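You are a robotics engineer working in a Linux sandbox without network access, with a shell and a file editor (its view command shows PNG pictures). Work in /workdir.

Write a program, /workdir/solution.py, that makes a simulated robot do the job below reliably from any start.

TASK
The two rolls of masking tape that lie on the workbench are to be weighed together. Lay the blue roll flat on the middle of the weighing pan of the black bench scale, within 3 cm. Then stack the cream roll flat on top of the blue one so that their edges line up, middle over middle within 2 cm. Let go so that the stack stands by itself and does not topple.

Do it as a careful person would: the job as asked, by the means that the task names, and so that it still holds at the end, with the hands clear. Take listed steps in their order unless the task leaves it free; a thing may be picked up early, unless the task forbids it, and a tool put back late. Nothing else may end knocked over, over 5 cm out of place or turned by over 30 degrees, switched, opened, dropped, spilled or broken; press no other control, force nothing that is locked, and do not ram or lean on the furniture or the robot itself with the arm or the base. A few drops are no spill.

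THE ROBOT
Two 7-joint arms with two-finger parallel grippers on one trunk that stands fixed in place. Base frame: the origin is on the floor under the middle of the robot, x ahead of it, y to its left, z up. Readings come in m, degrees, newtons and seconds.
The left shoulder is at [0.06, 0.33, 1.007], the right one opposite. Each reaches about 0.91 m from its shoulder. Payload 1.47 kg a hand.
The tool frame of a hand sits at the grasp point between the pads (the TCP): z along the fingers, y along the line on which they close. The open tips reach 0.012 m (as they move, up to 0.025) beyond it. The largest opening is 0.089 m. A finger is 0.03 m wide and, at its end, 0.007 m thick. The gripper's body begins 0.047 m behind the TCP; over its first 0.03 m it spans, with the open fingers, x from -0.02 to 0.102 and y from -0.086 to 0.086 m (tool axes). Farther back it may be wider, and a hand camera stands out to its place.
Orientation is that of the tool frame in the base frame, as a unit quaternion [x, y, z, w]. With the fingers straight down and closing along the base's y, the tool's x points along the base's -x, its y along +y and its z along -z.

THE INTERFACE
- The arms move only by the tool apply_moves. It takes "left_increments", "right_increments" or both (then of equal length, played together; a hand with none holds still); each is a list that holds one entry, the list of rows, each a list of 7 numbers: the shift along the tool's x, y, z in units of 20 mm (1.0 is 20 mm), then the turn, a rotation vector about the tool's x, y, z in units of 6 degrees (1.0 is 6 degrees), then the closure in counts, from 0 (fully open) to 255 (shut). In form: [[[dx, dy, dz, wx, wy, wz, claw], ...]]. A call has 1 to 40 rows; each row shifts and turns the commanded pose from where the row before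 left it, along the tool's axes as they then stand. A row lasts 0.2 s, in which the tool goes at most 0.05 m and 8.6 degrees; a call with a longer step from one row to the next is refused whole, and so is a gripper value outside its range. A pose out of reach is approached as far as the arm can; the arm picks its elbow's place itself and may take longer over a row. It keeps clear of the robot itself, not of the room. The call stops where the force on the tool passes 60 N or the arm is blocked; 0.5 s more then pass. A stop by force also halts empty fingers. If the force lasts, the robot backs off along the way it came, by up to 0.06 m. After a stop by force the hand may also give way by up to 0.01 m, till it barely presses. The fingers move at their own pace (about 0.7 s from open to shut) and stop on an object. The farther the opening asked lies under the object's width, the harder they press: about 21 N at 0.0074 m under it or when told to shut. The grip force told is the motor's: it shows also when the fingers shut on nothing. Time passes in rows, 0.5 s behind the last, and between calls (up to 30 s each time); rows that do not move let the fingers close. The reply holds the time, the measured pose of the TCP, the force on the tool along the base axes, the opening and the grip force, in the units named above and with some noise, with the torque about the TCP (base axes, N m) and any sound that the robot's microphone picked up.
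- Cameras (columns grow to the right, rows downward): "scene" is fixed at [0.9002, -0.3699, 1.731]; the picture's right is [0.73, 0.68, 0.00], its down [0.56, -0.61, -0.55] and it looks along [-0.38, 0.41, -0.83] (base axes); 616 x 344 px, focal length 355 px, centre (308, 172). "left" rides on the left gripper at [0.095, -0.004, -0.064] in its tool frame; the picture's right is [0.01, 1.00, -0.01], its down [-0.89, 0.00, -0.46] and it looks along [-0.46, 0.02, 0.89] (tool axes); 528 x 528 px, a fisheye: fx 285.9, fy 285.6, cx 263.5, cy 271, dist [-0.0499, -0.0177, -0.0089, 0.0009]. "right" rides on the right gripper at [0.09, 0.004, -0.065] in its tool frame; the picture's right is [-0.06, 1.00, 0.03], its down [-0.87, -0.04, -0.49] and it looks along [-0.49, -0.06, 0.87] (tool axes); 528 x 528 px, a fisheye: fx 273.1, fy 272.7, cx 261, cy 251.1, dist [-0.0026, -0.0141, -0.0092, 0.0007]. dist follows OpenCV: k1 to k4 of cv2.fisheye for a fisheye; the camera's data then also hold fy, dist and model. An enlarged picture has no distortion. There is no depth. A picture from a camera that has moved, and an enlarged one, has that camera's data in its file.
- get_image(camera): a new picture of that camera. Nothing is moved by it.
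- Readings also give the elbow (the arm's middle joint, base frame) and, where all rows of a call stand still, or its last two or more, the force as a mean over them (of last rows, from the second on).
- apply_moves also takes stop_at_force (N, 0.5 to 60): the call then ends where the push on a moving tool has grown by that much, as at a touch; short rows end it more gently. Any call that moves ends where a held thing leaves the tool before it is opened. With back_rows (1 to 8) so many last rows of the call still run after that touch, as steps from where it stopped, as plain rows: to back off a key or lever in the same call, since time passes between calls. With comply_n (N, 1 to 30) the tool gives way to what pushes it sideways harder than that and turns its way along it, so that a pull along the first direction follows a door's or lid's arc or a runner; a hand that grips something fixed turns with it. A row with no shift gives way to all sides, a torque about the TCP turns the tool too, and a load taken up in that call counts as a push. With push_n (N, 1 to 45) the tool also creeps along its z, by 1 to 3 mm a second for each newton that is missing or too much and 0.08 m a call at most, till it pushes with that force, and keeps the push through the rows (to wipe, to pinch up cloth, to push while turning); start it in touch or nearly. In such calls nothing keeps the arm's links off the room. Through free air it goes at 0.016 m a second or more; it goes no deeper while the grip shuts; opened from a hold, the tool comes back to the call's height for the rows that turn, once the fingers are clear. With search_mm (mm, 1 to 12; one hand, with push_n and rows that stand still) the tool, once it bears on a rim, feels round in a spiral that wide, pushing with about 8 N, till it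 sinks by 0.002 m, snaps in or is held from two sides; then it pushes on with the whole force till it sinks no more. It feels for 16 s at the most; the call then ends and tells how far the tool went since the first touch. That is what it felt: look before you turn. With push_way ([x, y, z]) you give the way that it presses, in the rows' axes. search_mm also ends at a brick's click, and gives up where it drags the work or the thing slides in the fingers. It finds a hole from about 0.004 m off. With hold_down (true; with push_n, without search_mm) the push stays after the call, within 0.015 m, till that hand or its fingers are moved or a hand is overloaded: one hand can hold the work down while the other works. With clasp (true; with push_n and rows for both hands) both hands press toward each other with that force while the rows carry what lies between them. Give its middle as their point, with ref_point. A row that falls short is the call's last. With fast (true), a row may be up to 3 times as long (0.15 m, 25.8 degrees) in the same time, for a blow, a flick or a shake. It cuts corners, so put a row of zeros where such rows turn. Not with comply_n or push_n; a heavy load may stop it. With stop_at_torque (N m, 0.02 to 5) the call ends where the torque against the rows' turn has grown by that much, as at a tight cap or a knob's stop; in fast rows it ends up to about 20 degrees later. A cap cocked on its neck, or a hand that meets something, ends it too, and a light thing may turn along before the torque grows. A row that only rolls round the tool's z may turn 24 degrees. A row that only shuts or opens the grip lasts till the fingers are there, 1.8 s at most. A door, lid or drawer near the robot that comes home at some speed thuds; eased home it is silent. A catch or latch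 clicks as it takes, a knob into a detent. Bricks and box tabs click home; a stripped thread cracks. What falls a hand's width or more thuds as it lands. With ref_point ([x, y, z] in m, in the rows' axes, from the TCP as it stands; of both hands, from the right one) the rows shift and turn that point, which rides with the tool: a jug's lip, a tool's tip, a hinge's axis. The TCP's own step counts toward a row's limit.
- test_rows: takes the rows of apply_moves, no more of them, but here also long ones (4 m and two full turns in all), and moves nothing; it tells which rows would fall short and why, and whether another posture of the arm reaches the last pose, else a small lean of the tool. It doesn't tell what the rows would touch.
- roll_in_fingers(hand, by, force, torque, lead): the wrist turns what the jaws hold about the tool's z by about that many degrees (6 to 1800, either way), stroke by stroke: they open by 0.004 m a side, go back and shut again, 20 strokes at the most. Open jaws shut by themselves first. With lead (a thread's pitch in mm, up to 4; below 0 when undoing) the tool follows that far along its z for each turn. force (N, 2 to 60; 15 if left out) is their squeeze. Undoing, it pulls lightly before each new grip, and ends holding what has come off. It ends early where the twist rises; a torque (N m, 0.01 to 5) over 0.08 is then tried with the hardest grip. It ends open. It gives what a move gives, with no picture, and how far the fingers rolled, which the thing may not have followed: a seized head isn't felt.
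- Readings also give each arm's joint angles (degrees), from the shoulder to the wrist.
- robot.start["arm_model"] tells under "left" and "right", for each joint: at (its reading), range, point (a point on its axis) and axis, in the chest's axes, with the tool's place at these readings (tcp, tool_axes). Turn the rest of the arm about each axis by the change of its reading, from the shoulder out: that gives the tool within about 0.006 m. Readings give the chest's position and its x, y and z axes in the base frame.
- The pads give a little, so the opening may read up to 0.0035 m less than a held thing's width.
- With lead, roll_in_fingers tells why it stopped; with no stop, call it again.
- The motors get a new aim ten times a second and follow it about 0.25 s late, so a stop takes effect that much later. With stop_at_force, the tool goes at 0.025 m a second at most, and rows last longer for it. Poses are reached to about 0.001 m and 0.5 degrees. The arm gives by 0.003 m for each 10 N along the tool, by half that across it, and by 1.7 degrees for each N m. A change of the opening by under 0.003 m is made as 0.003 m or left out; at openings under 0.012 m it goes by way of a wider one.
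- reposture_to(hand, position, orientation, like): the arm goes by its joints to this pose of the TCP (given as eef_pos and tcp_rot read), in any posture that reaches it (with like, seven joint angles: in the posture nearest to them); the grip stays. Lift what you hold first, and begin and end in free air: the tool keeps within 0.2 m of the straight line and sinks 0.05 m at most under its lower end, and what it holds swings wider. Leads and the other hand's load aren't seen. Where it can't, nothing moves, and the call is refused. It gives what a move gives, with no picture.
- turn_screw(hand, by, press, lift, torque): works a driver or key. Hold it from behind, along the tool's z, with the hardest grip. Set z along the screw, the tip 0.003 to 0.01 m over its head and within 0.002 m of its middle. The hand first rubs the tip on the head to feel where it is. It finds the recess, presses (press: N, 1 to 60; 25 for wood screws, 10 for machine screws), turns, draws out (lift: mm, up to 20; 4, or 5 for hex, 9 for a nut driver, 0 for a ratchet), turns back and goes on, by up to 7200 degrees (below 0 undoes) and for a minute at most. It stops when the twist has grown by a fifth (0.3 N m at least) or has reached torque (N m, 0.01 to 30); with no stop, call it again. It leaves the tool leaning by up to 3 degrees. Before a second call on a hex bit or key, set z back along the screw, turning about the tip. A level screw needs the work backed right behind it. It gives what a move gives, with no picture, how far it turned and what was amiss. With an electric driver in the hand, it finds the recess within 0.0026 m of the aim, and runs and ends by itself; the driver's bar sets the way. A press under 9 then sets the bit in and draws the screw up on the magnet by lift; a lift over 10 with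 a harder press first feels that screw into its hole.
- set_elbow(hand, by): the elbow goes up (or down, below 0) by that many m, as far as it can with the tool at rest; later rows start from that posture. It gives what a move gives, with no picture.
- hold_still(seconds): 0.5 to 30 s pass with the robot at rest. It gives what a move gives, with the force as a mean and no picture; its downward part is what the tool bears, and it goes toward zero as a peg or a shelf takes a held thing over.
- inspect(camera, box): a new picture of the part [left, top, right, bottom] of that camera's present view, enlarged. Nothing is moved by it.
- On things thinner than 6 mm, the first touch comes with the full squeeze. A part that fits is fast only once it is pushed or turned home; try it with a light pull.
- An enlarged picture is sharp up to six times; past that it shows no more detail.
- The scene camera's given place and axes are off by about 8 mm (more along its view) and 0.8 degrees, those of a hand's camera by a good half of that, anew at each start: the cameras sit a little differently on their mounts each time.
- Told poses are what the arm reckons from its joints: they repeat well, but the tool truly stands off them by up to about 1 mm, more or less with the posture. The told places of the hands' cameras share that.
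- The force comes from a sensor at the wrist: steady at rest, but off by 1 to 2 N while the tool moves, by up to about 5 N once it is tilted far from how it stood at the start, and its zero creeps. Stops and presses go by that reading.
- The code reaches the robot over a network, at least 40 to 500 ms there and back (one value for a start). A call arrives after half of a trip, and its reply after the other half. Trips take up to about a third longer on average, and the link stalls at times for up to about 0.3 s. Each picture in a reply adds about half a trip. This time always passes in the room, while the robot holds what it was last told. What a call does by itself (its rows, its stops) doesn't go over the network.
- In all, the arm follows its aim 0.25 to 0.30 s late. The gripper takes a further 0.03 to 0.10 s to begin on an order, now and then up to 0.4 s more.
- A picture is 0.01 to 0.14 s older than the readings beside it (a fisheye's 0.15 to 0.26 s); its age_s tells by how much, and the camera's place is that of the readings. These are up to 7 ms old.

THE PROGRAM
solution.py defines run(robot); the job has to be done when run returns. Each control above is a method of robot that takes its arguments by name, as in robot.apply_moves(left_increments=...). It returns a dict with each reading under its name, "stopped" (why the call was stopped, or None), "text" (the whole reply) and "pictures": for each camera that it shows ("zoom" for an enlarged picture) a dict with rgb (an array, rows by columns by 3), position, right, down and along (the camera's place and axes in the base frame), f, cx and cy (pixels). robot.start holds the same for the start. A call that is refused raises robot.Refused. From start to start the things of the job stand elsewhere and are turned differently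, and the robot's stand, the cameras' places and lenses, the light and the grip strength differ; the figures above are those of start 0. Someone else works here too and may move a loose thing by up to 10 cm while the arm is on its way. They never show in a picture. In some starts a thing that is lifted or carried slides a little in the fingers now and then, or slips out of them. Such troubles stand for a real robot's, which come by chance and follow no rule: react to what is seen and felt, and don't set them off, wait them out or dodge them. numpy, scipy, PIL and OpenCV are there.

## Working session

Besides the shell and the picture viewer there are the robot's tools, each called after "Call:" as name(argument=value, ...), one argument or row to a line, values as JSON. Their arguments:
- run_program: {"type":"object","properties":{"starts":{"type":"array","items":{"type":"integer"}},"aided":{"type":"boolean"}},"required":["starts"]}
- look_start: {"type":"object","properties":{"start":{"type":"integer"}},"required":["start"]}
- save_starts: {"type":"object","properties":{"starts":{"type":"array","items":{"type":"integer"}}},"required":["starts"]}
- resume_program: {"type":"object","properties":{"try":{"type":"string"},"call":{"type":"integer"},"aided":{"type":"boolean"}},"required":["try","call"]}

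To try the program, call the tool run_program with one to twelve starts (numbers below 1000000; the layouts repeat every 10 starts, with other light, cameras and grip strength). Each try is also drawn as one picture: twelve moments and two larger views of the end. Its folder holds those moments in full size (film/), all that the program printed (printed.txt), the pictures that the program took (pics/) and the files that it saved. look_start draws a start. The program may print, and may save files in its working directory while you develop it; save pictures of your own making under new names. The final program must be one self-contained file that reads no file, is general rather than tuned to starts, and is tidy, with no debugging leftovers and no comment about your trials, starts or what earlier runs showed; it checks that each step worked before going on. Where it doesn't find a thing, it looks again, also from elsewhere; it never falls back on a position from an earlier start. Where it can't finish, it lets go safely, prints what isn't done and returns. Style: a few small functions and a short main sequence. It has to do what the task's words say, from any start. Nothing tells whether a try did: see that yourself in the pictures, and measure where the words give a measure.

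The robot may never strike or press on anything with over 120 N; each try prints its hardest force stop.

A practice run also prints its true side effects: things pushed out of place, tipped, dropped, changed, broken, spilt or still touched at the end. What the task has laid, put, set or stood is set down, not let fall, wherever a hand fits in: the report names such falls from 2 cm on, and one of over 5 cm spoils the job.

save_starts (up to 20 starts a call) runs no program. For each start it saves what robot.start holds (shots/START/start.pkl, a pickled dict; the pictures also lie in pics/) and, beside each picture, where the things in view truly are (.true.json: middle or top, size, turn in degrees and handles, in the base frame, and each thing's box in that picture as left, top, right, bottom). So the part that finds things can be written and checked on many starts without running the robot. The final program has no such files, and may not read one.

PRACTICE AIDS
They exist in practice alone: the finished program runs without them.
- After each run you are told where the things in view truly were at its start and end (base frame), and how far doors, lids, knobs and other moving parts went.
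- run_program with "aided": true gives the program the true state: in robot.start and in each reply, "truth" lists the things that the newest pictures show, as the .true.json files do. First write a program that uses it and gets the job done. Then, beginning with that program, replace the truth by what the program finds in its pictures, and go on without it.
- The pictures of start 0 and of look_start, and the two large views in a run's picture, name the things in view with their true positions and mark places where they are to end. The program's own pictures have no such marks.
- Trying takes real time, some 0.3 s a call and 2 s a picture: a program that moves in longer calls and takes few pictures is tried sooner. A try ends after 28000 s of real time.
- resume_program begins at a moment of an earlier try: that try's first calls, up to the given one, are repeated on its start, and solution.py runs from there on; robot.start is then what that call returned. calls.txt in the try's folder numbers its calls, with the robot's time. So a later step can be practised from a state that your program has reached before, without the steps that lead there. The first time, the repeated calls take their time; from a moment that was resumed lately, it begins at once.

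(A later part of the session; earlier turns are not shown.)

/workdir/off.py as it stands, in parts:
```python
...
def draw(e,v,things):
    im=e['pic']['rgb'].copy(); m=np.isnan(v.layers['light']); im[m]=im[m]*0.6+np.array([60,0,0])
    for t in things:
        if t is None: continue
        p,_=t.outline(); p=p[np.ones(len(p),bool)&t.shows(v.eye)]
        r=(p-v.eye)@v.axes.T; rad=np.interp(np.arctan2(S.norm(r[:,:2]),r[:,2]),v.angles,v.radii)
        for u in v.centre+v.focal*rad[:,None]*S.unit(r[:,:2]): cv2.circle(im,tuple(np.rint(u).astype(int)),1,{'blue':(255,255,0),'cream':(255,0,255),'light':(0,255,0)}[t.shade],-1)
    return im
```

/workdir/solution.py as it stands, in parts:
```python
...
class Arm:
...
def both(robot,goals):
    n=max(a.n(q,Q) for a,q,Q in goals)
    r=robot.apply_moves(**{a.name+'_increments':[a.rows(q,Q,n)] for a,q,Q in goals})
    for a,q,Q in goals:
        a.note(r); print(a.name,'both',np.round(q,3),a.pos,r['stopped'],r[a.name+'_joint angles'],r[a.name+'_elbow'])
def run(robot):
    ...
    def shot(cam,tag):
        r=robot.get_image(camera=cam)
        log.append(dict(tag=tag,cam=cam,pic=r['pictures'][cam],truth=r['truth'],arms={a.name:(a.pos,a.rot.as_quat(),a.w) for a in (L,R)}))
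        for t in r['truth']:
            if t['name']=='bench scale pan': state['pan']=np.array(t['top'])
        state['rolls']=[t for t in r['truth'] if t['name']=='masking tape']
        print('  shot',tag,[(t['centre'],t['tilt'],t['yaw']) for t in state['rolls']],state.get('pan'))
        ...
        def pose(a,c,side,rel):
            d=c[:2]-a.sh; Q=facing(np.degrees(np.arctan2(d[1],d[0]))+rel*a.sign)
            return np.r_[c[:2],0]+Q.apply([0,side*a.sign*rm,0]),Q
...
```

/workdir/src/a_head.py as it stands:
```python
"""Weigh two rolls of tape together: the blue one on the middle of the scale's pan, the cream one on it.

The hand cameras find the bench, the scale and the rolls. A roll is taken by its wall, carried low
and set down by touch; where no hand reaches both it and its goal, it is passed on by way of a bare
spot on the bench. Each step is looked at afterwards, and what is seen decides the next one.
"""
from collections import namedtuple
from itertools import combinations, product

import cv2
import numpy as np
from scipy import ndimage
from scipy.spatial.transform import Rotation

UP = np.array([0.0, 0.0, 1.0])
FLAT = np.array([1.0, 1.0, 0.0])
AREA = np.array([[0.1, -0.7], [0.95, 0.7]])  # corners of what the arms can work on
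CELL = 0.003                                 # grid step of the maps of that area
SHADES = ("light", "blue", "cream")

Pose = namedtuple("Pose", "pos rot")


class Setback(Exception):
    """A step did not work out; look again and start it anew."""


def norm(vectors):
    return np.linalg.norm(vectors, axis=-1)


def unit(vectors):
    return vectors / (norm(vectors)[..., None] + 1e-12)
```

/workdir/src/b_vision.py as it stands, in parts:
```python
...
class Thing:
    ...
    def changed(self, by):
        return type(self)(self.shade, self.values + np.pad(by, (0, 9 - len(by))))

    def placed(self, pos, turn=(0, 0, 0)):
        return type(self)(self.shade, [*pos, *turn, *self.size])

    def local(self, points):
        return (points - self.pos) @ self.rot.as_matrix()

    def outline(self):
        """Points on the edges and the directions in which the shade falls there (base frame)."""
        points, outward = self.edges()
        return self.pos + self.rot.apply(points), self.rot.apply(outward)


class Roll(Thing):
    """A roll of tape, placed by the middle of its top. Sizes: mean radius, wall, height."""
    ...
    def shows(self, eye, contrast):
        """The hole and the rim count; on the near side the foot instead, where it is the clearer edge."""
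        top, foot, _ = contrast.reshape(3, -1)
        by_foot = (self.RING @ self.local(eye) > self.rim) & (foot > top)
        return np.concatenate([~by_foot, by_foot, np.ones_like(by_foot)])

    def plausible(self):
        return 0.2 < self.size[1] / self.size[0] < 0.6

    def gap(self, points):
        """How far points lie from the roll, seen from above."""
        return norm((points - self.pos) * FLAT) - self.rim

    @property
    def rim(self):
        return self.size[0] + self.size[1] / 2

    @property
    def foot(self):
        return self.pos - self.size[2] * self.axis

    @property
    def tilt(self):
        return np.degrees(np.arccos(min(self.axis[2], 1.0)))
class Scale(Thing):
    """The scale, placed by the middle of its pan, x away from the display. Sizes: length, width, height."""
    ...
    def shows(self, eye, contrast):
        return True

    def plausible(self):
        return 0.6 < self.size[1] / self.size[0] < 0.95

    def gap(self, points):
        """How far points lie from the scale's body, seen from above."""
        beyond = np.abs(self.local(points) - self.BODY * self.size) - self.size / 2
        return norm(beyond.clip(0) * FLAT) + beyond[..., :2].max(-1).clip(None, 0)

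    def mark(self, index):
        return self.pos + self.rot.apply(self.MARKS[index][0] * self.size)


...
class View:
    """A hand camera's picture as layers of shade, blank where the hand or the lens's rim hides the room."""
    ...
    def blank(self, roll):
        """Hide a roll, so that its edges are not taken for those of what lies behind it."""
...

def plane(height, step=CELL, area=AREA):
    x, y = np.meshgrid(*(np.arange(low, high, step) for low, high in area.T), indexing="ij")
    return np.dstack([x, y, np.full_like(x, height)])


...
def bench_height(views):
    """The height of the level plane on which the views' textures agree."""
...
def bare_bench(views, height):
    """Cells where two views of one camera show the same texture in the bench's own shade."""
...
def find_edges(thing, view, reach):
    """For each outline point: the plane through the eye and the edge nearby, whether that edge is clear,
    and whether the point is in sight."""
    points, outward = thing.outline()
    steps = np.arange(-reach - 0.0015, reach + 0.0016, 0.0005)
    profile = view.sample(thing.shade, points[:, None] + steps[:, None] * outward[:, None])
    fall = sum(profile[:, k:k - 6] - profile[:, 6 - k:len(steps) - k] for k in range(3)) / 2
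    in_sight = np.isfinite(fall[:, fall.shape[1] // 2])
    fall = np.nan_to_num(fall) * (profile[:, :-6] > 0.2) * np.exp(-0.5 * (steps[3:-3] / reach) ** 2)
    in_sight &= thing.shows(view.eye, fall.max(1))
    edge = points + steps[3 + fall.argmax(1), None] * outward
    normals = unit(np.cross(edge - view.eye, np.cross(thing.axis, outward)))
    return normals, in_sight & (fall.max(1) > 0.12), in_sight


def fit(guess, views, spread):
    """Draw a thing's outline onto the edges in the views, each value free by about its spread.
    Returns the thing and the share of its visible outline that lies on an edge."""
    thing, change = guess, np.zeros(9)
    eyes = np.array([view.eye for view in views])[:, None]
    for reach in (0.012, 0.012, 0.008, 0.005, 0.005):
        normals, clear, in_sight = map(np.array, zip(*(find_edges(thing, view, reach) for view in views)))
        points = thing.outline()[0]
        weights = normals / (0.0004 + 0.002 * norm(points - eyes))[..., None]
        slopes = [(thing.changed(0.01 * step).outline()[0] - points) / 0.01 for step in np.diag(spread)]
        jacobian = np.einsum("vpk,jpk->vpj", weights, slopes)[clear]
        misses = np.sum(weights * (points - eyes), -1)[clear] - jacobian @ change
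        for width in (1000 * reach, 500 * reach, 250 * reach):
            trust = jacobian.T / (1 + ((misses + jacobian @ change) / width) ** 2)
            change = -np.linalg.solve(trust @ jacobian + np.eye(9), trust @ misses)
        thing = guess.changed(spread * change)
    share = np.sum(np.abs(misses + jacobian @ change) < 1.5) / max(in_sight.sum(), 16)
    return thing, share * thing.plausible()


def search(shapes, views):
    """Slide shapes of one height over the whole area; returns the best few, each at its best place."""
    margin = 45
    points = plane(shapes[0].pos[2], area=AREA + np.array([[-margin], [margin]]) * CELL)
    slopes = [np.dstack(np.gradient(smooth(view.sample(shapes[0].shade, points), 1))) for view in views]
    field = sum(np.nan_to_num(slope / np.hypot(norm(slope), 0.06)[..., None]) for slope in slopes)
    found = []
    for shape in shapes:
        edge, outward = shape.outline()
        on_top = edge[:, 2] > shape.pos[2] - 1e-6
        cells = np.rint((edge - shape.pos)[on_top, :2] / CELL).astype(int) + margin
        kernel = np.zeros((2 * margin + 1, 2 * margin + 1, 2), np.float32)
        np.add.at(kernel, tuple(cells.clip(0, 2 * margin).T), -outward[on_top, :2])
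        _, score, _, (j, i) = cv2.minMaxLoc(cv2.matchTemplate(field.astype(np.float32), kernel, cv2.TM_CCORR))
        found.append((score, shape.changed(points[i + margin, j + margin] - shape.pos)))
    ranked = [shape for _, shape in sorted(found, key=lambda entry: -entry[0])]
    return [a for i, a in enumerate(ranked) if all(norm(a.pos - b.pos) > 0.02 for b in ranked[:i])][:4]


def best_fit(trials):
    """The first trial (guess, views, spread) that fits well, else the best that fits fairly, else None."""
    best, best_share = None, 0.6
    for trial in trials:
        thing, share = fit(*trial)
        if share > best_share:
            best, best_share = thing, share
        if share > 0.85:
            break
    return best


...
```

```bash
cd /workdir && sed -i 's/p=p\[np.ones(len(p),bool)&t.shows(v.eye)\]/p=p[S.find_edges(t,v,0.005)[2]]/' off.py && python3 t2.py 5 2 1 | cut -c1-200
```

```text
== 5 blue 1.00 [-2.  3. -1.] [52.2 16.6 27. ] false [] | cream 0.99 [-2.  6. -0.] [49.2 21.  24. ] false [(0.3, [641.0, 151.0])] | scale 0.97 [-6. -2. -4.] [228.1 175.8  18. ] false [(0.9, [-220.0, 3.
 7 hover  r | b 0.95 [-5  0 -7] T 0.96 [-5  0 -8] 1 | c 0.88 [-4  2  0] T 0.81 [ -6  -2 -20] 23
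 8 low    r | b 0.98 [-5  0 -7] T 0.99 [-5  0 -7] 1 [16.4 26.7]
 9 held   r | b 1.00 [-4  0 -6] T 1.00 [-4  1 -6] 1 [16.3 26.7]
10 held   r | b 0.98 [-4 -2 -6] T 0.98 [-4 -2 -6] 1 [16.4 26.6]
11 held   r | b 0.98 [-4 -3 -7] T 0.98 [-4 -3 -7] 1 [16.4 26.6] | s 0.93 [-6 -5 -5]
12 placed r | b 0.97 [-4 -2 -7] T 0.97 [-4 -2 -8] 1 | s 0.93 [-5 -4 -4]
13 hover  l | b 0.95 [-3  1  0] T 0.95 [-4  0  1] 4 | c 0.97 [-2  4 -3] T 0.97 [-2  4 -3] 0 | s 0.93 [-5  0  1]
14 low    l | c 0.98 [-2  4 -3] T 0.98 [-2  4 -3] 0 [19.5 24. ]
15 held   l | c 0.98 [-2  4 -3] T 0.98 [-2  4 -3] 0 [19.2 24.3]
16 held   l | c 0.96 [-2  4 -2] T 0.96 [-2  4 -3] 1 [19.2 24.4] | b 0.97 [ 0  6 -5] T 0.97 [ 1  6 -6] 1 [16.7 26.2] | s 0.93 [-3  5 -4]
17 held   l | c 0.98 [-2  5 -3] T 0.98 [-2  5 -3] 1 [19.3 24.6] | b 0.89 [-1  3 -6] T 0.00 [ -5   7 -15] 17 [15.6 26.1] | s 0.93 [-3  4 -3]
18 placed l | c 1.00 [-2  3 -2] T 1.00 [-2  3 -2] 0 | s 1.00 [-3  4 -1]
== 2 blue 0.98 [ 1. -0.  2.] [47.8 15.4 22.5] false [(0.38, [558.0, 44.0])] | cream 0.99 [ 0. -5. -2.] [44.2 18.1 21.1] false [(0.19, [231.0, 12.0])] | scale 0.98 [-1. -5. -2.] [204.3 158.7  18. ] fal
 7 hover  l | b 0.94 [ 4 -2 -2] T 0.94 [ 4 -2 -3] 1 | c 0.99 [1 0 3] T 0.99 [1 0 3] 0 | s 0.89 [1 0 6]
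 8 low    l | b 1.00 [ 4 -4 -1] T 1.00 [ 4 -4 -1] 1 [15.  22.6] | c 0.98 [ 0 -1  3] T 0.98 [-1  2  6] 2 [18.8 21.7] | s 0.86 [ 1 -1  5]
 9 held   l | b 1.00 [ 4 -4  0] T 1.00 [ 4 -4  0] 1 [15.  22.8] | c 0.98 [ 0 -1  2] T 0.93 [-2  6 12] 7 [18.6 22.1] | s 1.00 [1 0 4]
10 held   l | b 1.00 [ 6 -2 -1] T 1.00 [ 6 -2 -1] 0 [15.2 22.9] | c 0.94 [ 1 -2 -1] T 0.58 [  4  -9 -12] 31 [18.6 22. ] | s 0.96 [ 1 -1  5]
11 held   l | b 1.00 [ 6 -2  0] T 1.00 [ 6 -2  1] 0 [15.3 22.9] | s 0.98 [ 0 -1  3]
12 placed l | b 0.91 [ 5 -2 -2] T 0.93 [ 6 -2 -3] 2 | c 0.93 [ 0 -2  0] T 0.96 [-3  6 10] 8 | s 0.95 [-1  0  5]
13 hover  l | b 0.94 [3 2 2] T 0.93 [4 3 1] 2 | c 0.98 [ 0 -2  3] T 0.98 [ 0 -2  3] 0 | s 0.84 [ 0 -1  4]
14 low    l | b 0.81 [5 6 1] T 0.75 [ 3 -7 19] 21 | c 0.99 [ 0 -2  3] T 1.00 [ 0 -2  3] 1 [18.  22.1] | s 0.12 [5 5 0]
15 held   l | c 1.00 [ 0 -2  3] T 1.00 [ 0 -2  3] 1 [17.8 22.2] | b 0.75 [6 6 0] T 0.69 [-1  0  4] 3
16 held   l | c 1.00 [ 1 -1  2] T 1.00 [ 1 -1  3] 1 [17.7 22.3] | b 0.98 [5 2 2] T 0.96 [5 1 3] 2 [15.3 23.1] | s 0.93 [1 0 5]
17 held   l | c 1.00 [ 1 -1  3] T 1.00 [ 1 -1  3] 1 [17.7 22.5] | b 0.92 [ 5 -1 -1] T 0.78 [  1  -1 -11] 18 [14.6 23.1] | s 1.00 [0 0 3]
18 placed l | c 1.00 [ 1 -1  3] T 1.00 [ 1 -1  3] 0 | b 1.00 [ 3 -2 -1] T 1.00 [  4  -2 -15] 22 | s 0.95 [-1  1  6]
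== 1 blue 0.97 [ 5.  4. -3.] [53.7 16.2 27. ] false [(0.11, [-81.0, -38.0])] | cream 1.00 [ 3.  2. -2.] [50.3 22.3 24. ] false [(0.0, [149.0, 99.0])] | scale 0.95 [-1.  7.  0.] [233.  186.3  18. ] fal
 7 hover  r | b 0.99 [ 5 -2 -3] T 0.99 [ 5 -2 -4] 1 | c 0.91 [ 1 -3  0] T 0.89 [ 1 -2  1] 1
 8 low    r | b 0.99 [ 4 -4 -3] T 0.99 [ 4 -4 -4] 1 [16.8 26.9] | c 0.82 [ 0 -3  0] T 0.84 [ 1 -2  0] 1
 9 held   r | b 1.00 [ 4 -5 -1] T 1.00 [ 4 -5 -1] 1 [16.9 26.9] | c 0.89 [ 1 -3  1] T 0.85 [ 1 -1  2] 1 [19.6 24.9]
10 held   r | b 0.98 [ 6  3 -1] T 0.98 [ 7  3 -1] 1 [17.  26.9] | c 0.88 [ 4 -1  1] T 0.87 [ 4 -1  0] 0 [20.  24.9]
11 held   r | b 1.00 [ 6  2 -1] T 1.00 [ 6  2 -2] 1 [17.  26.9] | c 0.99 [ 4 -1  0] T 0.99 [ 5 -1 -1] 0 [20.4 25.4] | s 0.44 [1 5 2]
12 placed r | b 0.99 [ 6  3 -4] T 0.99 [ 7  3 -5] 1 | c 0.99 [ 4  0 -1] T 0.99 [ 4  0 -1] 0 | s 0.86 [0 2 3]
13 hover  l | b 0.99 [ 7  6 -9] T 1.00 [  8   7 -10] 1 | c 1.00 [ 2  8 -4] T 1.00 [ 2  8 -4] 1 | s 0.78 [ 1  7 -2]
14 low    l | b 0.99 [  6   7 -10] T 0.99 [  6   7 -11] 1 [16.8 26.7] | c 0.62 [19 -6  1] T 0.62 [12  0  8] 5
15 held   l | b 1.00 [ 6  7 -7] T 1.00 [ 7  7 -8] 1 [16.6 26.7] | c 0.50 [22 -9  1] T 0.50 [12 -2  7] 3
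16 held   l | b 1.00 [ 3  8 -7] T 1.00 [ 3  8 -7] 1 [16.6 26.7]
17 held   l | b 0.98 [ 3  9 -7] T 0.98 [ 3  9 -7] 1 [16.9 26.5] | s 0.89 [-1  8 -7]
18 placed l | b 0.91 [  4   8 -11] T 0.92 [  4   8 -12] 2 | s 0.93 [ 0  9 -7]
19 hover  r | c 0.96 [ 3 -1  0] T 0.96 [ 3 -1  0] 0
20 low    r | c 0.93 [ 3 -1  0] T 0.93 [ 3 -1  0] 1 [20.3 25.4]
21 held   r | c 0.87 [ 3 -1  0] T 0.81 [ 4 -1 -1] 2 [20.5 25.4]
22 held   r | c 0.77 [5 0 0] T 0.70 [ 8  3 -4] 5
23 held   r | c 0.88 [3 0 1] T 0.73 [ 7  2 -4] 5 [20.1 25.6] | b 0.50 [3 5 1] T 0.50 [-2 -3  2] 4 | s 0.50 [1 8 1]
24 placed r | b 0.99 [2 4 1] T 0.99 [3 5 0] 1 | c 0.97 [3 1 0] T 0.97 [2 1 1] 0 | s 0.86 [0 2 3]
25 hover  l | b 0.99 [ 4  8 -5] T 0.99 [ 7 11 -7] 2 | c 1.00 [ 4  7 -6] T 1.00 [ 4  7 -7] 0 | s 0.74 [-1  5  1]
26 low    l | b 0.75 [-5  2  0] T 0.69 [-8 -1 -3] 7 | c 0.97 [ 3  7 -7] T 0.97 [ 3  7 -7] 1 [20.6 25.7]
27 held   l | c 1.00 [ 3  6 -5] T 1.00 [ 3  6 -5] 0 [19.9 25.7]
28 held   l | c 0.98 [ 0  7 -6] T 0.98 [ 0  7 -6] 0 [19.9 25.8]
29 held   l | c 1.00 [ 0  7 -6] T 1.00 [ 1  7 -6] 1 [20.  25.8] | b 0.91 [ 3  9 -9] T 0.80 [ -2   7 -20] 19 [17.4 26.4] | s 0.93 [-1  9 -7]
30 placed l | c 0.92 [ 1  8 -5] T 0.91 [ 1  8 -6] 1 | b 0.94 [ 0  8 -2] T 1.00 [  1   8 -19] 20 | s 0.45 [ -1 -20  -1]
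```

```bash
cd /workdir && cat > src/a_head.py <<'EOF'
"""Weigh two rolls of tape together: the blue one on the middle of the scale's pan, the cream one on it.

The hand cameras find the bench, the scale and the rolls. A roll is taken by its wall, carried low
and set down by touch; where no hand reaches both it and its goal, it is passed on by way of a bare
spot on the bench. Each step is looked at afterwards, and what is seen decides the next one.
"""
from collections import namedtuple
from itertools import combinations

import cv2
import numpy as np
from scipy import ndimage
from scipy.spatial.transform import Rotation

UP = np.array([0.0, 0.0, 1.0])
FLAT = np.array([1.0, 1.0, 0.0])
AREA = np.array([[0.1, -0.7], [0.95, 0.7]])  # corners of what the arms can work on
CELL = 0.003                                 # grid step of the maps of that area
SHADES = ("light", "blue", "cream")

OPEN, SHUT = 100, 255  # closure of the fingers
TIPS = 0.0223          # how far the fingertips reach beyond the TCP when OPEN
TRAVEL = 1.29          # height at which an empty hand passes over the bench
STAND_OFF = 0.05       # how far short of a grasp the hand stops to look
CLEARANCE = 0.016      # kept under a carried roll
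TOUCH = 4              # newtons that count as a touch

Pose = namedtuple("Pose", "pos rot")
Fit = namedtuple("Fit", "thing share evidence")
Hold = namedtuple("Hold", "cost spin pose")


class Setback(Exception):
    """A step did not work out."""


def norm(vectors):
    return np.linalg.norm(vectors, axis=-1)


def unit(vectors):
    return vectors / (norm(vectors)[..., None] + 1e-12)


def about(axis, degrees):
    return Rotation.from_euler(axis, degrees, degrees=True)


def stepped(pose, x=0.0, z=0.0):
    """A tool pose, shifted along its own axes."""
    return Pose(pose.pos + pose.rot.apply([x, 0, z]), pose.rot)


def at_height(pose, height):
    return Pose(pose.pos * FLAT + height * UP, pose.rot)


EOF
python3 - <<'EOF'
p='/workdir/src/b_vision.py'; s=open(p).read()
s=s.replace('''    @property
    def rim(self):''','''    def resting(self, point):
        return self.placed(point + self.size[2] * UP)

    def carried(self, start, end):
        """The roll after the hand that holds it has gone from one pose to another."""
        turn = end.rot * start.rot.inv()
        return self.placed(end.pos + turn.apply(self.pos - start.pos), np.cross(UP, turn.apply(self.axis)))

    def hand_for(self, pose, target, spin=0):
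        """Where a hand goes from this pose if the roll goes to the target, spun about its axis."""
        turn = target.rot * about("z", spin) * self.rot.inv()
        return Pose(target.pos + turn.apply(pose.pos - self.pos), turn * pose.rot)

    def grasp(self, side, lean):
        """A pose with the open fingers astride the wall and their tips just above its foot."""
        rot = self.rot * about("y", 180 - lean)
        tips = self.foot + self.rot.apply([0, side * 0.82 * self.rim, 0.007 + 0.012 * np.sin(np.radians(lean))])
        return stepped(Pose(tips, rot), z=-TIPS)

    def lies_on(self, base, within):
        offset = self.foot - base.pos
        return norm(offset * FLAT) < within and abs(offset[2]) < 0.014 and self.tilt < 6

    @property
    def rim(self):''')
s=s.replace('''    fall = np.nan_to_num(fall) * (profile[:, :-6] > 0.2) * np.exp(-0.5 * (steps[3:-3] / reach) ** 2)
    in_sight &= thing.shows(view.eye, fall.max(1))
''','''    fall = np.nan_to_num(fall) * (profile[:, :-6] > 0.2) * np.exp(-0.5 * (steps[3:-3] / reach) ** 2)
    shown = thing.shows(view.eye, fall.max(1) + 1e-6 * in_sight)
''')
s=s.replace("return normals, in_sight & (fall.max(1) > 0.12), in_sight","return normals, shown & (fall.max(1) > 0.12), shown & in_sight")
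a=s.index('def fit(guess'); b=s.index('def search(')
s=s[:a]+'''def fit(guess, views, spread, enough=50):
    """Draw a thing's outline onto the edges in the views, each value free by about its spread.
    The share tells how many of the outline points in sight, taken as at least enough, lie on an edge."""
    thing, change = guess, np.zeros(9)
    eyes = np.array([view.eye for view in views])[:, None]
    for reach in (0.012, 0.012, 0.008, 0.005, 0.005):
        normals, clear, in_sight = map(np.array, zip(*(find_edges(thing, view, reach) for view in views)))
        points = thing.outline()[0]
        sharpness = 1 / (0.0004 + 0.002 * norm(points - eyes))
        weights = normals * sharpness[..., None]
        slopes = [(thing.changed(0.01 * step).outline()[0] - points) / 0.01 for step in np.diag(spread)]
        jacobian = np.einsum("vpk,jpk->vpj", weights, slopes)[clear]
        misses = np.sum(weights * (points - eyes), -1)[clear] - jacobian @ change
        for width in (1000 * reach, 500 * reach, 250 * reach):
            trust = jacobian.T / (1 + ((misses + jacobian @ change) / width) ** 2)
            change = -np.linalg.solve(trust @ jacobian + np.eye(9), trust @ misses)
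        thing = guess.changed(spread * change)
    hits = (np.abs(misses + jacobian @ change) < 1.5) & in_sight[clear] & thing.plausible()
    return Fit(thing, hits.sum() / max(in_sight.sum(), enough), sharpness[clear] @ hits)


'''+s[b:]
a=s.index('def best_fit(')
s=s[:a]+'''def discover(name, views, bench):
    """Fits for a thing that has not been seen yet, from a range of sizes."""
    if name == "scale":
        shapes = [Scale("light", [0, 0, bench + 0.018, 0, 0, yaw, 0.22 * k, 0.17 * k, 0.018])
                  for k in (0.85, 0.95, 1.05, 1.15) for yaw in np.radians(range(-176, 180, 8))]
    else:
        shapes = [Roll(name, [0, 0, bench + 0.025, 0, 0, 0, radius, 0.38 * radius, 0.5 * radius])
                  for radius in np.arange(0.037, 0.06, 0.003)]
    return [fit(guess, views, guess.UNKNOWN) for guess in search(shapes, views)]


def refits(thing, views, bench):
    """Fits for a known thing, the likeliest first: in its place, shifted, or (a roll) tumbled onto something."""
    yield fit(thing, views, thing.SHIFTED, enough=18)
    if isinstance(thing, Scale):
        turned = [thing.changed([0, 0, 0, 0, 0, yaw]) for yaw in np.radians(range(-64, 65, 8))]
        yield from (fit(guess, views, thing.SHIFTED) for guess in search(turned, views))
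        return
    yield fit(thing, views, thing.TUMBLED)
    places = [search([thing.resting((bench + lift) * UP)], views)[0] for lift in (0, 0.02, 0.04)]
    yield from (fit(place, views, thing.SHIFTED) for place in places)
    for turn in ((0, 0, 0), (0.35, 0, 0), (-0.35, 0, 0), (0, 0.35, 0), (0, -0.35, 0)):
        yield from (fit(thing.placed(place.pos, turn), views, thing.TUMBLED) for place in places)


def find_again(thing, views, bench):
    """A known thing as the views show it, or None. A less likely fit has to be clearly better."""
    best = Fit(None, 0.55, 0)
    for found in refits(thing, views, bench):
        if found.share > best.share + 0.05:
            best = found
        if best.share > 0.8:
            break
    return best.thing


'''
s=s.replace('''def plane(height, step=CELL, area=AREA):''','''def plane(height, step=CELL, area=AREA):''')
open(p,'w').write(s)
EOF
cat > src/c_arm.py <<'EOF'
# ---------------------------------------------------------------- the arms

class Arm:
    """One arm with its hand and camera."""

    POSTURE = [20, -27, -28, 83, -15, 120, -143]  # elbow up, with room for the wrist to turn outward
    FINGERTIPS = np.array([[x, y, TIPS] for x in (-0.012, 0.012) for y in (-0.034, 0.034)])
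    HAND = np.vstack([FINGERTIPS, [[x, sign * y, -0.04] for x, y in ((-0.03, 0.09), (0.05, 0.08), (0.12, 0.03))
                                   for sign in (-1, 1)]])

    def __init__(self, robot, name):
        self.robot, self.name = robot, name
        self.side = 1 if name == "left" else -1
        self.shoulder = np.array([0.06, 0.33 * self.side, 1.007])
        self.claw, self.eye_error = SHUT, 0.0
        self.read(robot.start)

    def read(self, reply):
        self.pose = Pose(np.array(reply[f"{self.name}_eef_pos"]), Rotation.from_quat(reply[f"{self.name}_tcp_rot"]))
        self.width = reply[f"{self.name}_width"]
        self.holding = self.claw == SHUT and self.width > 0.01
        return reply["stopped"]

    def within_reach(self, pose):
        """The pose, drawn towards the shoulder or pushed away from it as far as the arm needs."""
        offset, along = (pose.pos - self.shoulder) * FLAT, pose.rot.apply(UP)
        wrist = pose.pos - 0.247 * along - 0.076 * unit(offset - (offset @ along) * along) - self.shoulder
        spare = np.sqrt(max(0.625 ** 2 - wrist[2] ** 2, 0.02)) - norm(wrist * FLAT)
        return Pose(pose.pos + unit(offset) * min(spare, max(0.23 - norm(offset), 0)), pose.rot)

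    def strain(self, pose):
        """A small cost for working in a pose with the wrist turned far; infinite where the arm cannot."""
        ahead, offset = pose.rot.apply([-1, 0, 0]), pose.pos - self.shoulder
        turn = self.side * np.degrees(np.arctan2(ahead[1], ahead[0]) - np.arctan2(offset[1], offset[0])) % 360
        above = stepped(pose, z=-STAND_OFF)
        possible = 5 < turn < 165 and np.allclose(self.within_reach(above).pos, above.pos)
        return abs(turn - 40) / 20000 if possible else np.inf

    def rows(self, poses, step):
        """Rows that lead straight from pose to pose, and a last one to come to rest."""
        rows = []
        for start, end in zip([self.pose, *poses], poses):
            shift, turn = start.rot.inv().apply(end.pos - start.pos), (start.rot.inv() * end.rot).as_rotvec()
            count = int(max(norm(shift), norm(turn) / 3.5) / step) + 1
            rows += [[*Rotation.from_rotvec(-turn * i / count).apply(shift) / count / 0.02,
                      *np.degrees(turn) / count / 6] for i in range(count)]
        return [[*map(float, row), self.claw] for row in rows + [[0] * 6]]

    def reaches(self, poses):
        reply = self.robot.test_rows(**{f"{self.name}_increments": [self.rows(poses, 0.08)[:40]]})
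        return "every row is in reach" in reply["text"]

    def play(self, poses, step, **options):
        """Go through the poses; returns why the arm stopped early, or None."""
        rows = self.rows(poses, step)
        for first in range(0, len(rows), 40):
            part = {f"{self.name}_increments": [rows[first:first + 40]]}
            stopped = self.read(self.robot.apply_moves(**part, **options))
            if stopped:
                return stopped
        return None

    def move(self, *poses):
        stopped = self.play(poses, 0.025 if self.holding else 0.035)
        if stopped or norm(self.pose.pos - poses[-1].pos) > 0.015:
            raise Setback(f"the {self.name} hand stopped short ({stopped or 'out of reach'})")

    def feel(self, pose):
        """Go slowly towards a pose; tells whether something was touched on the way."""
        return self.play([pose], 0.003, stop_at_force=TOUCH) is not None

    def grip(self, claw):
        self.claw = claw
        self.play([self.pose], 0.01)

    def let_go(self):
        """Lower what the hand holds until it rests on something, then open."""
        if self.holding:
            self.feel(at_height(self.pose, self.pose.pos[2] - 0.1))
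        self.grip(OPEN)

    def over(self, pose, height=TRAVEL):
        return self.within_reach(at_height(pose, height))

    def park(self):
        """Rise, and go aside to where the hand is clear of the work and of the other arm."""
        home = Pose(np.array([0.3, 0.48 * self.side, TRAVEL]), about("yz", [180, 50 * self.side]))
        self.claw = SHUT
        self.move(self.over(self.pose))
        try:
            self.read(self.robot.reposture_to(hand=self.name, position=home.pos.tolist(),
                                              orientation=home.rot.as_quat().tolist(), like=self.POSTURE))
        except self.robot.Refused:
            self.move(home)

    def hides(self, eye, rays):
        """Which rays of the hand's camera meet the gripper's body or its fingers."""
        axes = self.pose.rot.as_matrix()
        eye, rays = (eye - self.pose.pos) @ axes, rays @ axes
        hidden = rays[..., 2] < 0.38
        for x in (-0.015, 0, 0.015):
            point = eye + rays * (x - eye[0]) / rays[..., :1].clip(None, -1e-6)
            aside = np.abs(point[..., 1]) - self.width / 2
            hidden |= (aside > -0.006) & (point[..., 2] < np.where(aside < 0.02, 0.032, -0.015))
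        return hidden

    def look(self, pose=None):
        if pose:
            self.move(self.within_reach(pose))
        return View(self.robot.get_image(camera=self.name)["pictures"][self.name], self)


EOF
cat > src/d_bench.py <<'EOF'
# ---------------------------------------------------------------- the bench

def look_up(chart, points):
    cells = np.moveaxis((points[..., :2] - AREA[0]) / CELL, -1, 0)
    return ndimage.map_coordinates(chart, cells, order=1, mode="nearest")


class Bench:
    """What is known of the bench: its height, its bare parts, and the things of the job by name."""

    def __init__(self, arms):
        self.arms, self.height = arms, None
        self.things, self.missing = {}, {"blue", "cream", "scale"}
        self.bare = np.zeros(plane(0).shape[:2], bool)
        self.support = self.room = None  # how far it is to the end of the bare bench, and to clutter
        self.snags = []                  # where fingers met something unforeseen

    def others(self, name):
        return [thing for key, thing in self.things.items() if key != name]

    def observe(self, views, names):
        """Find known things again, from the top down; those that the views don't show go missing."""
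        for name in sorted(names, key=lambda key: -self.things[key].pos[2]):
            thing = find_again(self.things[name], views, self.height)
            if thing is None:
                self.missing.add(name)
                continue
            self.things[name] = thing
            self.missing.discard(name)
            for view in views if isinstance(thing, Roll) else ():
                view.blank(thing)

    def take_stock(self, tours):
        """Learn the bench and the missing things from each hand's views of the whole area."""
        heights = [bench_height(views) for views in tours]
        self.height = self.height or np.mean(heights)
        for views, height in zip(tours, heights):
            for view in views:
                view.eye[2] += self.height - height
            self.bare |= bare_bench(views, self.height)
            self.observe(views, self.missing & set(self.things))
        for name in self.missing - set(self.things):
            fits = [found for views in tours for found in discover(name, views, self.height) if found.share > 0.7]
            if fits:
                self.things[name] = max(fits, key=lambda found: found.evidence * found.share ** 2).thing
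                self.missing.discard(name)
        self.chart()

    def chart(self):
        """Map the clutter: whatever on the bench is neither bare nor a thing of the job."""
        for thing in self.things.values():
            self.bare |= thing.gap(plane(self.height)) < 0.025
        parts, _ = ndimage.label(ndimage.uniform_filter(self.bare.astype(float), 9) > 0.4)
        free = parts == np.bincount(parts[parts > 0], minlength=1).argmax()
        hull = cv2.convexHull(cv2.findNonZero(free.astype(np.uint8)))
        beyond = cv2.fillConvexPoly(np.ones(free.shape, np.uint8), hull, 0) > 0
        self.support, self.room = (ndimage.distance_transform_edt(cells, CELL) for cells in (free, free | beyond))

    def correct_heights(self, arm, name):
        """The fingertips stand on the bench beside a roll: that is the true height of both."""
        height = (arm.pose.pos + arm.pose.rot.apply(arm.FINGERTIPS))[:, 2].min()
        error = height - self.things[name].foot[2]
        arm.eye_error += error
        for key, thing in self.things.items():
            self.things[key] = thing.changed((error if key == name else height - self.height) * UP)
        self.height = height

    def crowding(self, points, margin, name):
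        """How far points come within a margin of clutter, the tare button or a thing but the named one."""
        gaps = [np.where(points[..., 2] < thing.pos[2] + 0.003, thing.gap(points), 1) for thing in self.others(name)]
        gaps += [norm(points - point) - 0.012 for point in [self.things["scale"].tare, *self.snags]]
        return (margin - look_up(self.room, points)).clip(0) + 4 * (margin - np.min(gaps, 0)).clip(0, margin)

    def bare_spot(self, name):
        """A place near the scale where a roll lies safely and either hand can take it."""
        points, rim = plane(self.height, 0.01).reshape(-1, 3), self.things[name].rim
        cost = self.crowding(points, rim + 0.05, name) + 0.1 * norm(points - self.things["scale"].pos)
        cost += sum(3 * (abs(norm((points - arm.shoulder) * FLAT) - 0.49) - 0.15).clip(0) for arm in self.arms)
        return points[np.argmin(cost + 100 * (rim + 0.015 - look_up(self.support, points)).clip(0))]

    def way(self, name, goal):
        """Points for the foot of a carried roll: round the clutter, and just above the other things."""
        roll = self.things[name]
        line = (goal - roll.foot) * FLAT
        part = np.linspace(0, 1, int(norm(line) / 0.02) + 2)[:, None]
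        ways = []
        for bow in (0, 0.4, -0.4, 0.8, -0.8, 1.4, -1.4):
            points = roll.foot + part * line + bow * part * (1 - part) * np.cross(UP, line)
            tops = [np.where(thing.gap(points) < roll.rim + 0.03, thing.pos[2], 0) for thing in self.others(name)]
            points[:, 2] = np.max(tops, 0).clip(self.height + roll.size[2]) + CLEARANCE
            overhang = (0.03 - look_up(self.support, points)).clip(0)
            ways.append((np.mean(self.crowding(points, roll.rim + 0.01, name) + 10 * overhang) + 0.01 * bow ** 2, points))
        return min(ways, key=lambda way: way[0])[1]


EOF
cat > src/e_steps.py <<'EOF'
# ---------------------------------------------------------------- the steps

def survey(bench):
    """Look over the bench with both hands until no thing is missing, from other places each time."""
    rounds = ((0, ((0.33, 0.3), (0.47, 0.24), (0.42, 0.1), (0.3, 0.02))),
              (35, ((0.44, 0.48), (0.5, 0.34), (0.38, 0.18), (0.28, 0.38))),
              (-25, ((0.46, 0.12), (0.36, 0.0), (0.26, -0.04), (0.27, 0.14))))
    for yaw, places in rounds:
        if not bench.missing:
            return
        tours = []
        for arm in bench.arms:
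            rot = about("yz", [180, yaw * arm.side])
            tours.append([arm.look(Pose(np.array([x, y * arm.side, TRAVEL]), rot)) for x, y in places])
            arm.park()
        bench.take_stock(tours)
    if bench.missing:
        raise Setback("not found: " + ", ".join(sorted(bench.missing)))


def next_step(bench):
    """The roll to move next and the thing to lay it on (None: a bare spot); None when all is done."""
    blue, cream, scale = (bench.things[name] for name in ("blue", "cream", "scale"))
    if blue.lies_on(scale, 0.018):
        return None if cream.lies_on(blue, 0.012) else ("cream", "blue")
    covers = cream.gap(blue.pos) < blue.rim and cream.pos[2] > blue.pos[2] + 0.008
    return ("cream", None) if covers or cream.gap(scale.pos) < blue.rim + 0.005 else ("blue", "scale")


def holds(bench, arm, name, pose, target):
    """The ways for an arm that holds a roll as in this pose to hold it at the target, the best first."""
    found = []
    for spin in range(-180, 180, 10):
        end = bench.things[name].hand_for(pose, target, spin)
        crowding = bench.crowding(end.pos + end.rot.apply(arm.HAND), 0.02, name).sum()
        found.append(Hold(arm.strain(end) + crowding + arm.holding * abs(spin) / 10000, spin, end))
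    return sorted(hold for hold in found if hold.cost < np.inf)


def approach(bench, arm, grasp):
    return [arm.over(grasp), arm.over(grasp, bench.height + 0.18), stepped(grasp, z=-STAND_OFF)]


def choose_grasp(bench, name, base):
    """An arm and its grasp: upright and in the clear if possible, and by an arm that also reaches the base."""
    roll, spot = bench.things[name], bench.bare_spot(name)
    target = roll.resting(bench.things[base].pos if base else spot)
    relay = 0.15 if norm(spot - roll.foot) > 0.03 else 10
    options = []
    for arm in bench.arms:
        for lean in (0, 12, 20, 28):
            grasp = roll.grasp(arm.side, lean)
            extra = lean / 60 + (0 if holds(bench, arm, name, grasp, target) else relay)
            options += [(hold.cost + extra, arm, hold.pose) for hold in holds(bench, arm, name, grasp, roll)]
    for _, arm, grasp in sorted(options, key=lambda option: option[0]):
        if arm.reaches([*approach(bench, arm, grasp), grasp]):
            return arm, grasp
    raise Setback(f"no hand reaches the {name} roll")


def line_up(bench, arm, name, grasp):
    """From just short of the grasp, correct it until the roll is seen where it is expected."""
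    for _ in range(4):
        expected = bench.things[name]
        bench.observe([arm.look(stepped(grasp, z=-STAND_OFF))], [name])
        shift = norm(bench.things[name].pos - expected.pos)
        if name in bench.missing or shift > 0.03:
            break
        grasp = expected.hand_for(grasp, bench.things[name])
        if shift < 0.003:
            return grasp
    raise Setback(f"the {name} roll is not where it was")


def pick(bench, arm, name, grasp):
    """Take a roll by its wall. Where it lies on the bench itself, the fingertips feel for that first."""
    arm.grip(OPEN)
    arm.move(*approach(bench, arm, grasp))
    grasp = line_up(bench, arm, name, grasp)
    roll = bench.things[name]
    on_bench = roll.tilt < 4 and all(thing.gap(roll.pos) > 0.01 for thing in bench.others(name))
    if arm.feel(stepped(grasp, z=0.03 * on_bench)):
        if arm.pose.pos[2] > grasp.pos[2] + 0.009:
            bench.snags.append(stepped(grasp, z=TIPS).pos)
            raise Setback(f"the fingers met something before they were astride the {name} roll")
        if on_bench:
            bench.correct_heights(arm, name)
        arm.move(stepped(arm.pose, z=-0.006))
    arm.grip(SHUT)
    if not 0.012 < arm.width < 0.03:
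        raise Setback(f"the fingers did not close on the wall of the {name} roll")
    bear(bench, arm, name, [stepped(arm.pose, z=-0.04)])
    look_at_load(bench, arm, name)


def bear(bench, arm, name, poses):
    """Move a hand with a roll in it."""
    start = arm.pose
    arm.move(*poses)
    if not arm.holding:
        raise Setback(f"the {name} roll slipped out of the fingers")
    bench.things[name] = bench.things[name].carried(start, arm.pose)


def look_at_load(bench, arm, name, *also):
    """See how a roll sits in the fingers now, and where other things are in the same picture."""
    bench.observe([arm.look()], {name, *also})
    roll = bench.things[name]
    if name in bench.missing or np.hypot(roll.gap(arm.pose.pos) + 0.01, roll.local(arm.pose.pos)[2]) > 0.035:
        raise Setback(f"the {name} roll is not seen in the fingers")


def carry(bench, arm, name, goal):
    """Bring a held roll level to just above a point; False, without moving, if the arm cannot."""
    roll, way = bench.things[name], bench.way(name, goal)
    for hold in holds(bench, arm, name, arm.pose, roll.resting(goal)):
        poses = [arm.within_reach(roll.hand_for(arm.pose, roll.resting(point), spin))
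                 for point, spin in zip(way, np.linspace(0, hold.spin, len(way)))]
        if arm.reaches(poses):
            bear(bench, arm, name, poses)
            return True
    return False


def base_ready(bench, arm, name, base):
    look_at_load(bench, arm, name, base, "scale")
    return base not in bench.missing and next_step(bench) == (name, base)


def deliver(bench, arm, name, base):
    """Bring a held roll over its base as a fresh picture shows it, or else over a bare spot."""
    reached = base and carry(bench, arm, name, bench.things[base].pos)
    for _ in range(2):
        if reached and base_ready(bench, arm, name, base) and carry(bench, arm, name, bench.things[base].pos):
            return
        carry(bench, arm, name, bench.bare_spot(name))


def inspect(bench, arm, name):
    """Draw the empty hand back, and see how the roll and the things near the hand lie now."""
    start = arm.pose
    near = {key for key, thing in bench.things.items() if thing.gap(start.pos) < 0.06}
    views = [arm.look(stepped(start, x, -rise)) for x, rise in ((0, STAND_OFF), (0.05, 0.08), (0.04, 0.15))]
    bench.observe(views, near | {name})


def transfer(bench, name, base):
    """Try once to lay a roll on its base. However that goes, the hand ends empty and parked."""
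    arm, grasp = choose_grasp(bench, name, base)
    try:
        pick(bench, arm, name, grasp)
        deliver(bench, arm, name, base)
    except (Setback, arm.robot.Refused) as trouble:
        print(f"Looking again: {trouble}.")
    arm.let_go()
    inspect(bench, arm, name)
    arm.park()


def run(robot):
    bench = Bench([Arm(robot, "left"), Arm(robot, "right")])
    step = None
    try:
        for arm in sorted(bench.arms, key=lambda arm: -arm.pose.pos[2]):
            arm.park()
        for _ in range(20):
            survey(bench)
            step = next_step(bench)
            if step is None:
                print("Done: the blue roll lies on the middle of the pan, the cream roll on it.")
                return
            transfer(bench, *step)
        raise Setback("too many attempts")
    except (Setback, robot.Refused) as trouble:
        undone = "" if step == ("cream", "blue") else "laying the blue roll on the pan and "
        print(f"Not done: {undone}stacking the cream roll on the blue one ({trouble}).")
EOF
python3 - <<'EOF'
p='/workdir/src/b_vision.py'; s=open(p).read()
s=s.replace('''    def mark(self, index):
        return self.pos + self.rot.apply(self.MARKS[index][0] * self.size)''','''    @property
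    def tare(self):
        return self.pos + self.rot.apply(self.MARKS[1][0] * self.size)''')
open(p,'w').write(s)
EOF
cat > src/z_dev.py <<'EOF'


# ---------------------------------------------------------------- development recorder
_run = run


def run(robot):
    import pickle, time, traceback
    log, notes = [], open("notes.txt", "w")
    state = dict(truth=robot.start.get("truth"), time=0)

    def note(*a):
        print(f"[{len(log):3} t={state['time']:5.1f}]", *a, file=notes, flush=True)

    def true_of(name):
        T = state["truth"] or []
        if name == "scale":
            p = [t for t in T if t["name"] == "bench scale pan"]
            return (np.array(p[0]["top"]), 0) if p else None
        r = [t for t in T if t["name"] == "masking tape"]
        return (np.array(r[name == "cream"]["centre"]), r[name == "cream"]["tilt"]) if len(r) == 2 else None

    def show(bench, names):
        out = []
        for n in sorted(names):
            if n in bench.missing:
                out.append(n + " MISSING"); continue
            t, tt = bench.things[n], true_of(n)
            c = t.pos if n == "scale" else (t.pos + t.foot) / 2
            out.append(f"{n} {np.round(c, 3)}" + (f" tilt {t.tilt:.0f}" if n != "scale" else "")
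                       + (f" err {np.rint(1000 * (c - tt[0])).astype(int)} tt {tt[1]}" if tt else ""))
        return " | ".join(out)

    class Rec:
        start, Refused = robot.start, robot.Refused

        def __getattr__(self, name):
            def call(**k):
                try:
                    r = getattr(robot, name)(**k)
                except robot.Refused as e:
                    log.append((name, k, str(e))); note("REFUSED", name, e); raise
                log.append((name, k, r))
                state["time"] = r.get("time", state["time"])
                if name == "get_image":
                    state["truth"] = r.get("truth")
                if name == "test_rows" and "every row" not in r["text"]:
                    note("test_rows", r["text"][:200])
                if r.get("stopped") or "stop_at_force" in k:
                    h = "left" if "left_increments" in k else "right"
                    note("stopped", h, r["stopped"], r[h + "_eef_pos"], r[h + "_contact_force"], r[h + "_width"])
                return r
            return call

    def wrap(owner, name, after):
        old = owner[name] if isinstance(owner, dict) else getattr(owner, name)

        def new(*a, **k):
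            r = old(*a, **k); after(r, *a); return r
        owner.__setitem__(name, new) if isinstance(owner, dict) else setattr(owner, name, new)

    G, shares = globals(), []
    wrap(G, "fit", lambda r, *a: shares.append(f"{r.thing.shade[0]}{100 * r.share:.0f}"))

    def seen(r, b, views, names):
        if names:
            note("observe", len(views), show(b, names), " ".join(shares)); shares.clear()

    def stock(r, b, tours):
        note("stock", round(b.height, 3), show(b, ("blue", "cream", "scale")), " ".join(shares),
             [np.round(1000 * t.size, 1).tolist() for _, t in sorted(b.things.items())]); shares.clear()
        cv2.imwrite("map.png", np.dstack([b.bare * 255, (b.support > 0) * 160, (b.room > 0) * 120]).astype(np.uint8))
    wrap(Bench, "observe", seen)
    wrap(Bench, "take_stock", stock)
    wrap(Bench, "correct_heights", lambda r, b, arm, n: note("bench", round(b.height, 4), arm.name, "eye", round(arm.eye_error, 4)))
    wrap(G, "choose_grasp", lambda r, b, n, base: note("== GRASP", n, "->", base, r[0].name, np.round(r[1].pos, 3), np.round((r[1].rot * about("y", 180)).as_euler("ZYX", degrees=True))))
    wrap(G, "carry", lambda r, b, arm, n, goal: note("carry", n, np.round(goal, 3), r, np.round((arm.pose.rot * about("y", 180)).as_euler("ZYX", degrees=True)), arm.width))
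    exec(HOOK, {**G, **locals()})
    try:
        _run(Rec())
        note("END cpu", round(time.process_time(), 1))
    except Exception:
        note(traceback.format_exc()); raise
    finally:
        pickle.dump((robot.start, log), open("log.pkl", "wb"))
EOF
cat > build.sh <<'EOF'
#!/bin/bash
# build.sh final | dev [hookfile]
cd /workdir
cat src/a_head.py src/b_vision.py src/c_arm.py src/d_bench.py src/e_steps.py > solution.py
if [ "$1" = dev ]; then cat src/z_dev.py >> solution.py; python3 -c "import sys;print('\nHOOK =',repr(open(sys.argv[1]).read() if len(sys.argv)>1 else ''))" $2 >> solution.py; fi
python3 -c "import solution" && wc -l solution.py
EOF
chmod +x build.sh && ./build.sh dev
```

```text
821 solution.py
```

Call:
run_program(
  starts=[12,10],
  aided=true,
)

```text
start 12: the program ran to its end; ended at 331 s after 190 calls; force stops 0; side effects: none; picture: runs/004_start12/film.png
truly, at the start (base frame, m): masking tape middle [0.391, 0.107, 0.843], turned 98.0 degrees; bench scale pan top [0.346, 0.28, 0.849], turned -90.0 degrees; masking tape middle [0.296, -0.005, 0.843], turned -52.0 degrees; lid middle [0.478, 0.495, 0.968], turned 168.0 degrees; penetrating oil can middle [0.478, 0.495, 0.903], turned 168.0 degrees; bench scale middle [0.329, 0.28, 0.84], turned -90.0 degrees; bench scale tare button middle [0.248, 0.228, 0.85], slid to -0.0 (shut 0.0, open 0.002); small solvent dish middle [0.668, 0.412, 0.844], turned -45.0 degrees; black can grip middle [0.702, 0.316, 0.837], turned -108.0 degrees; metal bottle cap middle [0.661, 0.187, 0.839], turned -86.0 degrees; jointing paste tube middle [0.628, -0.004, 0.844], turned -104.0 degrees; measuring beaker middle [0.483, -0.219, 0.855], turned -45.0 degrees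; yellow spout middle [0.626, 0.101, 0.837], turned -121.0 degrees; yellow oil can middle [0.693, 0.092, 0.86], turned 24.0 degrees; acetone bottle middle [0.775, 0.379, 0.874], turned -95.0 degrees; red screwdriver middle [0.677, 0.019, 0.838], turned 98.0 degrees
truly, at the end (base frame, m): masking tape middle [0.342, 0.281, 0.86], turned 104.0 degrees; bench scale pan top [0.346, 0.28, 0.849], turned -90.0 degrees; masking tape middle [0.348, 0.285, 0.884], turned -28.0 degrees; lid middle [0.478, 0.495, 0.968], turned 168.0 degrees; penetrating oil can middle [0.478, 0.495, 0.903], turned 168.0 degrees
truly, parts that move: bench scale tare button slides from 0 (shut) to 2 (open) mm: -0 at the start, -0 to -0 on the way, -0 at the end; bud box lid turns from 0 (shut) to 115 (open) degrees: -0 at the start, -0 to -0 on the way, -0 at the end; oil can trigger turns from 0 (shut) to 12 (open) degrees: -0 at the start, -0 to -0 on the way, -0 at the end; pump outlet turns from 0 (shut) to 4 (open) degrees: -0 at the start, -0 to -0 on the way, -0 at the end
Looking again: the left hand stopped short (stopped in row 12 (left hand): the held thing left the tool; the commanded pose is now the measured one).
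Not done: stacking the cream roll on the blue one (not found: blue).

start 10: the program ran to its end; ended at 345 s after 253 calls; force stops 0; side effects: none; picture: runs/004_start10/film.png
truly, at the start (base frame, m): masking tape middle [0.605, 0.072, 0.941], turned 4.0 degrees; bench scale pan top [0.663, 0.248, 0.947], turned -89.0 degrees; masking tape middle [0.687, -0.177, 0.941], turned -134.0 degrees; bench scale tare button middle [0.554, 0.188, 0.948], slid to -0.0 (shut 0.0, open 0.002); bench scale middle [0.644, 0.248, 0.938], turned -89.0 degrees; lid middle [0.628, 0.491, 1.185], turned -62.0 degrees; deionised water bottle middle [0.628, 0.491, 1.06], turned -62.0 degrees
truly, at the end (base frame, m): masking tape middle [0.661, 0.249, 0.96], turned -1.0 degrees; masking tape middle [0.665, 0.251, 0.987], turned -133.0 degrees; lid middle [0.628, 0.491, 1.185], turned -62.0 degrees; deionised water bottle middle [0.628, 0.491, 1.06], turned -62.0 degrees
truly, parts that move: bench scale tare button slides from 0 (shut) to 2 (open) mm: -0 at the start, -0 to -0 on the way, -0 at the end
Looking again: the right hand stopped short (stopped in row 10 (right hand): the held thing left the tool; the commanded pose is now the measured one).
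Looking again: the cream roll is not where it was.
Not done: stacking the cream roll on the blue one (not found: blue).
```

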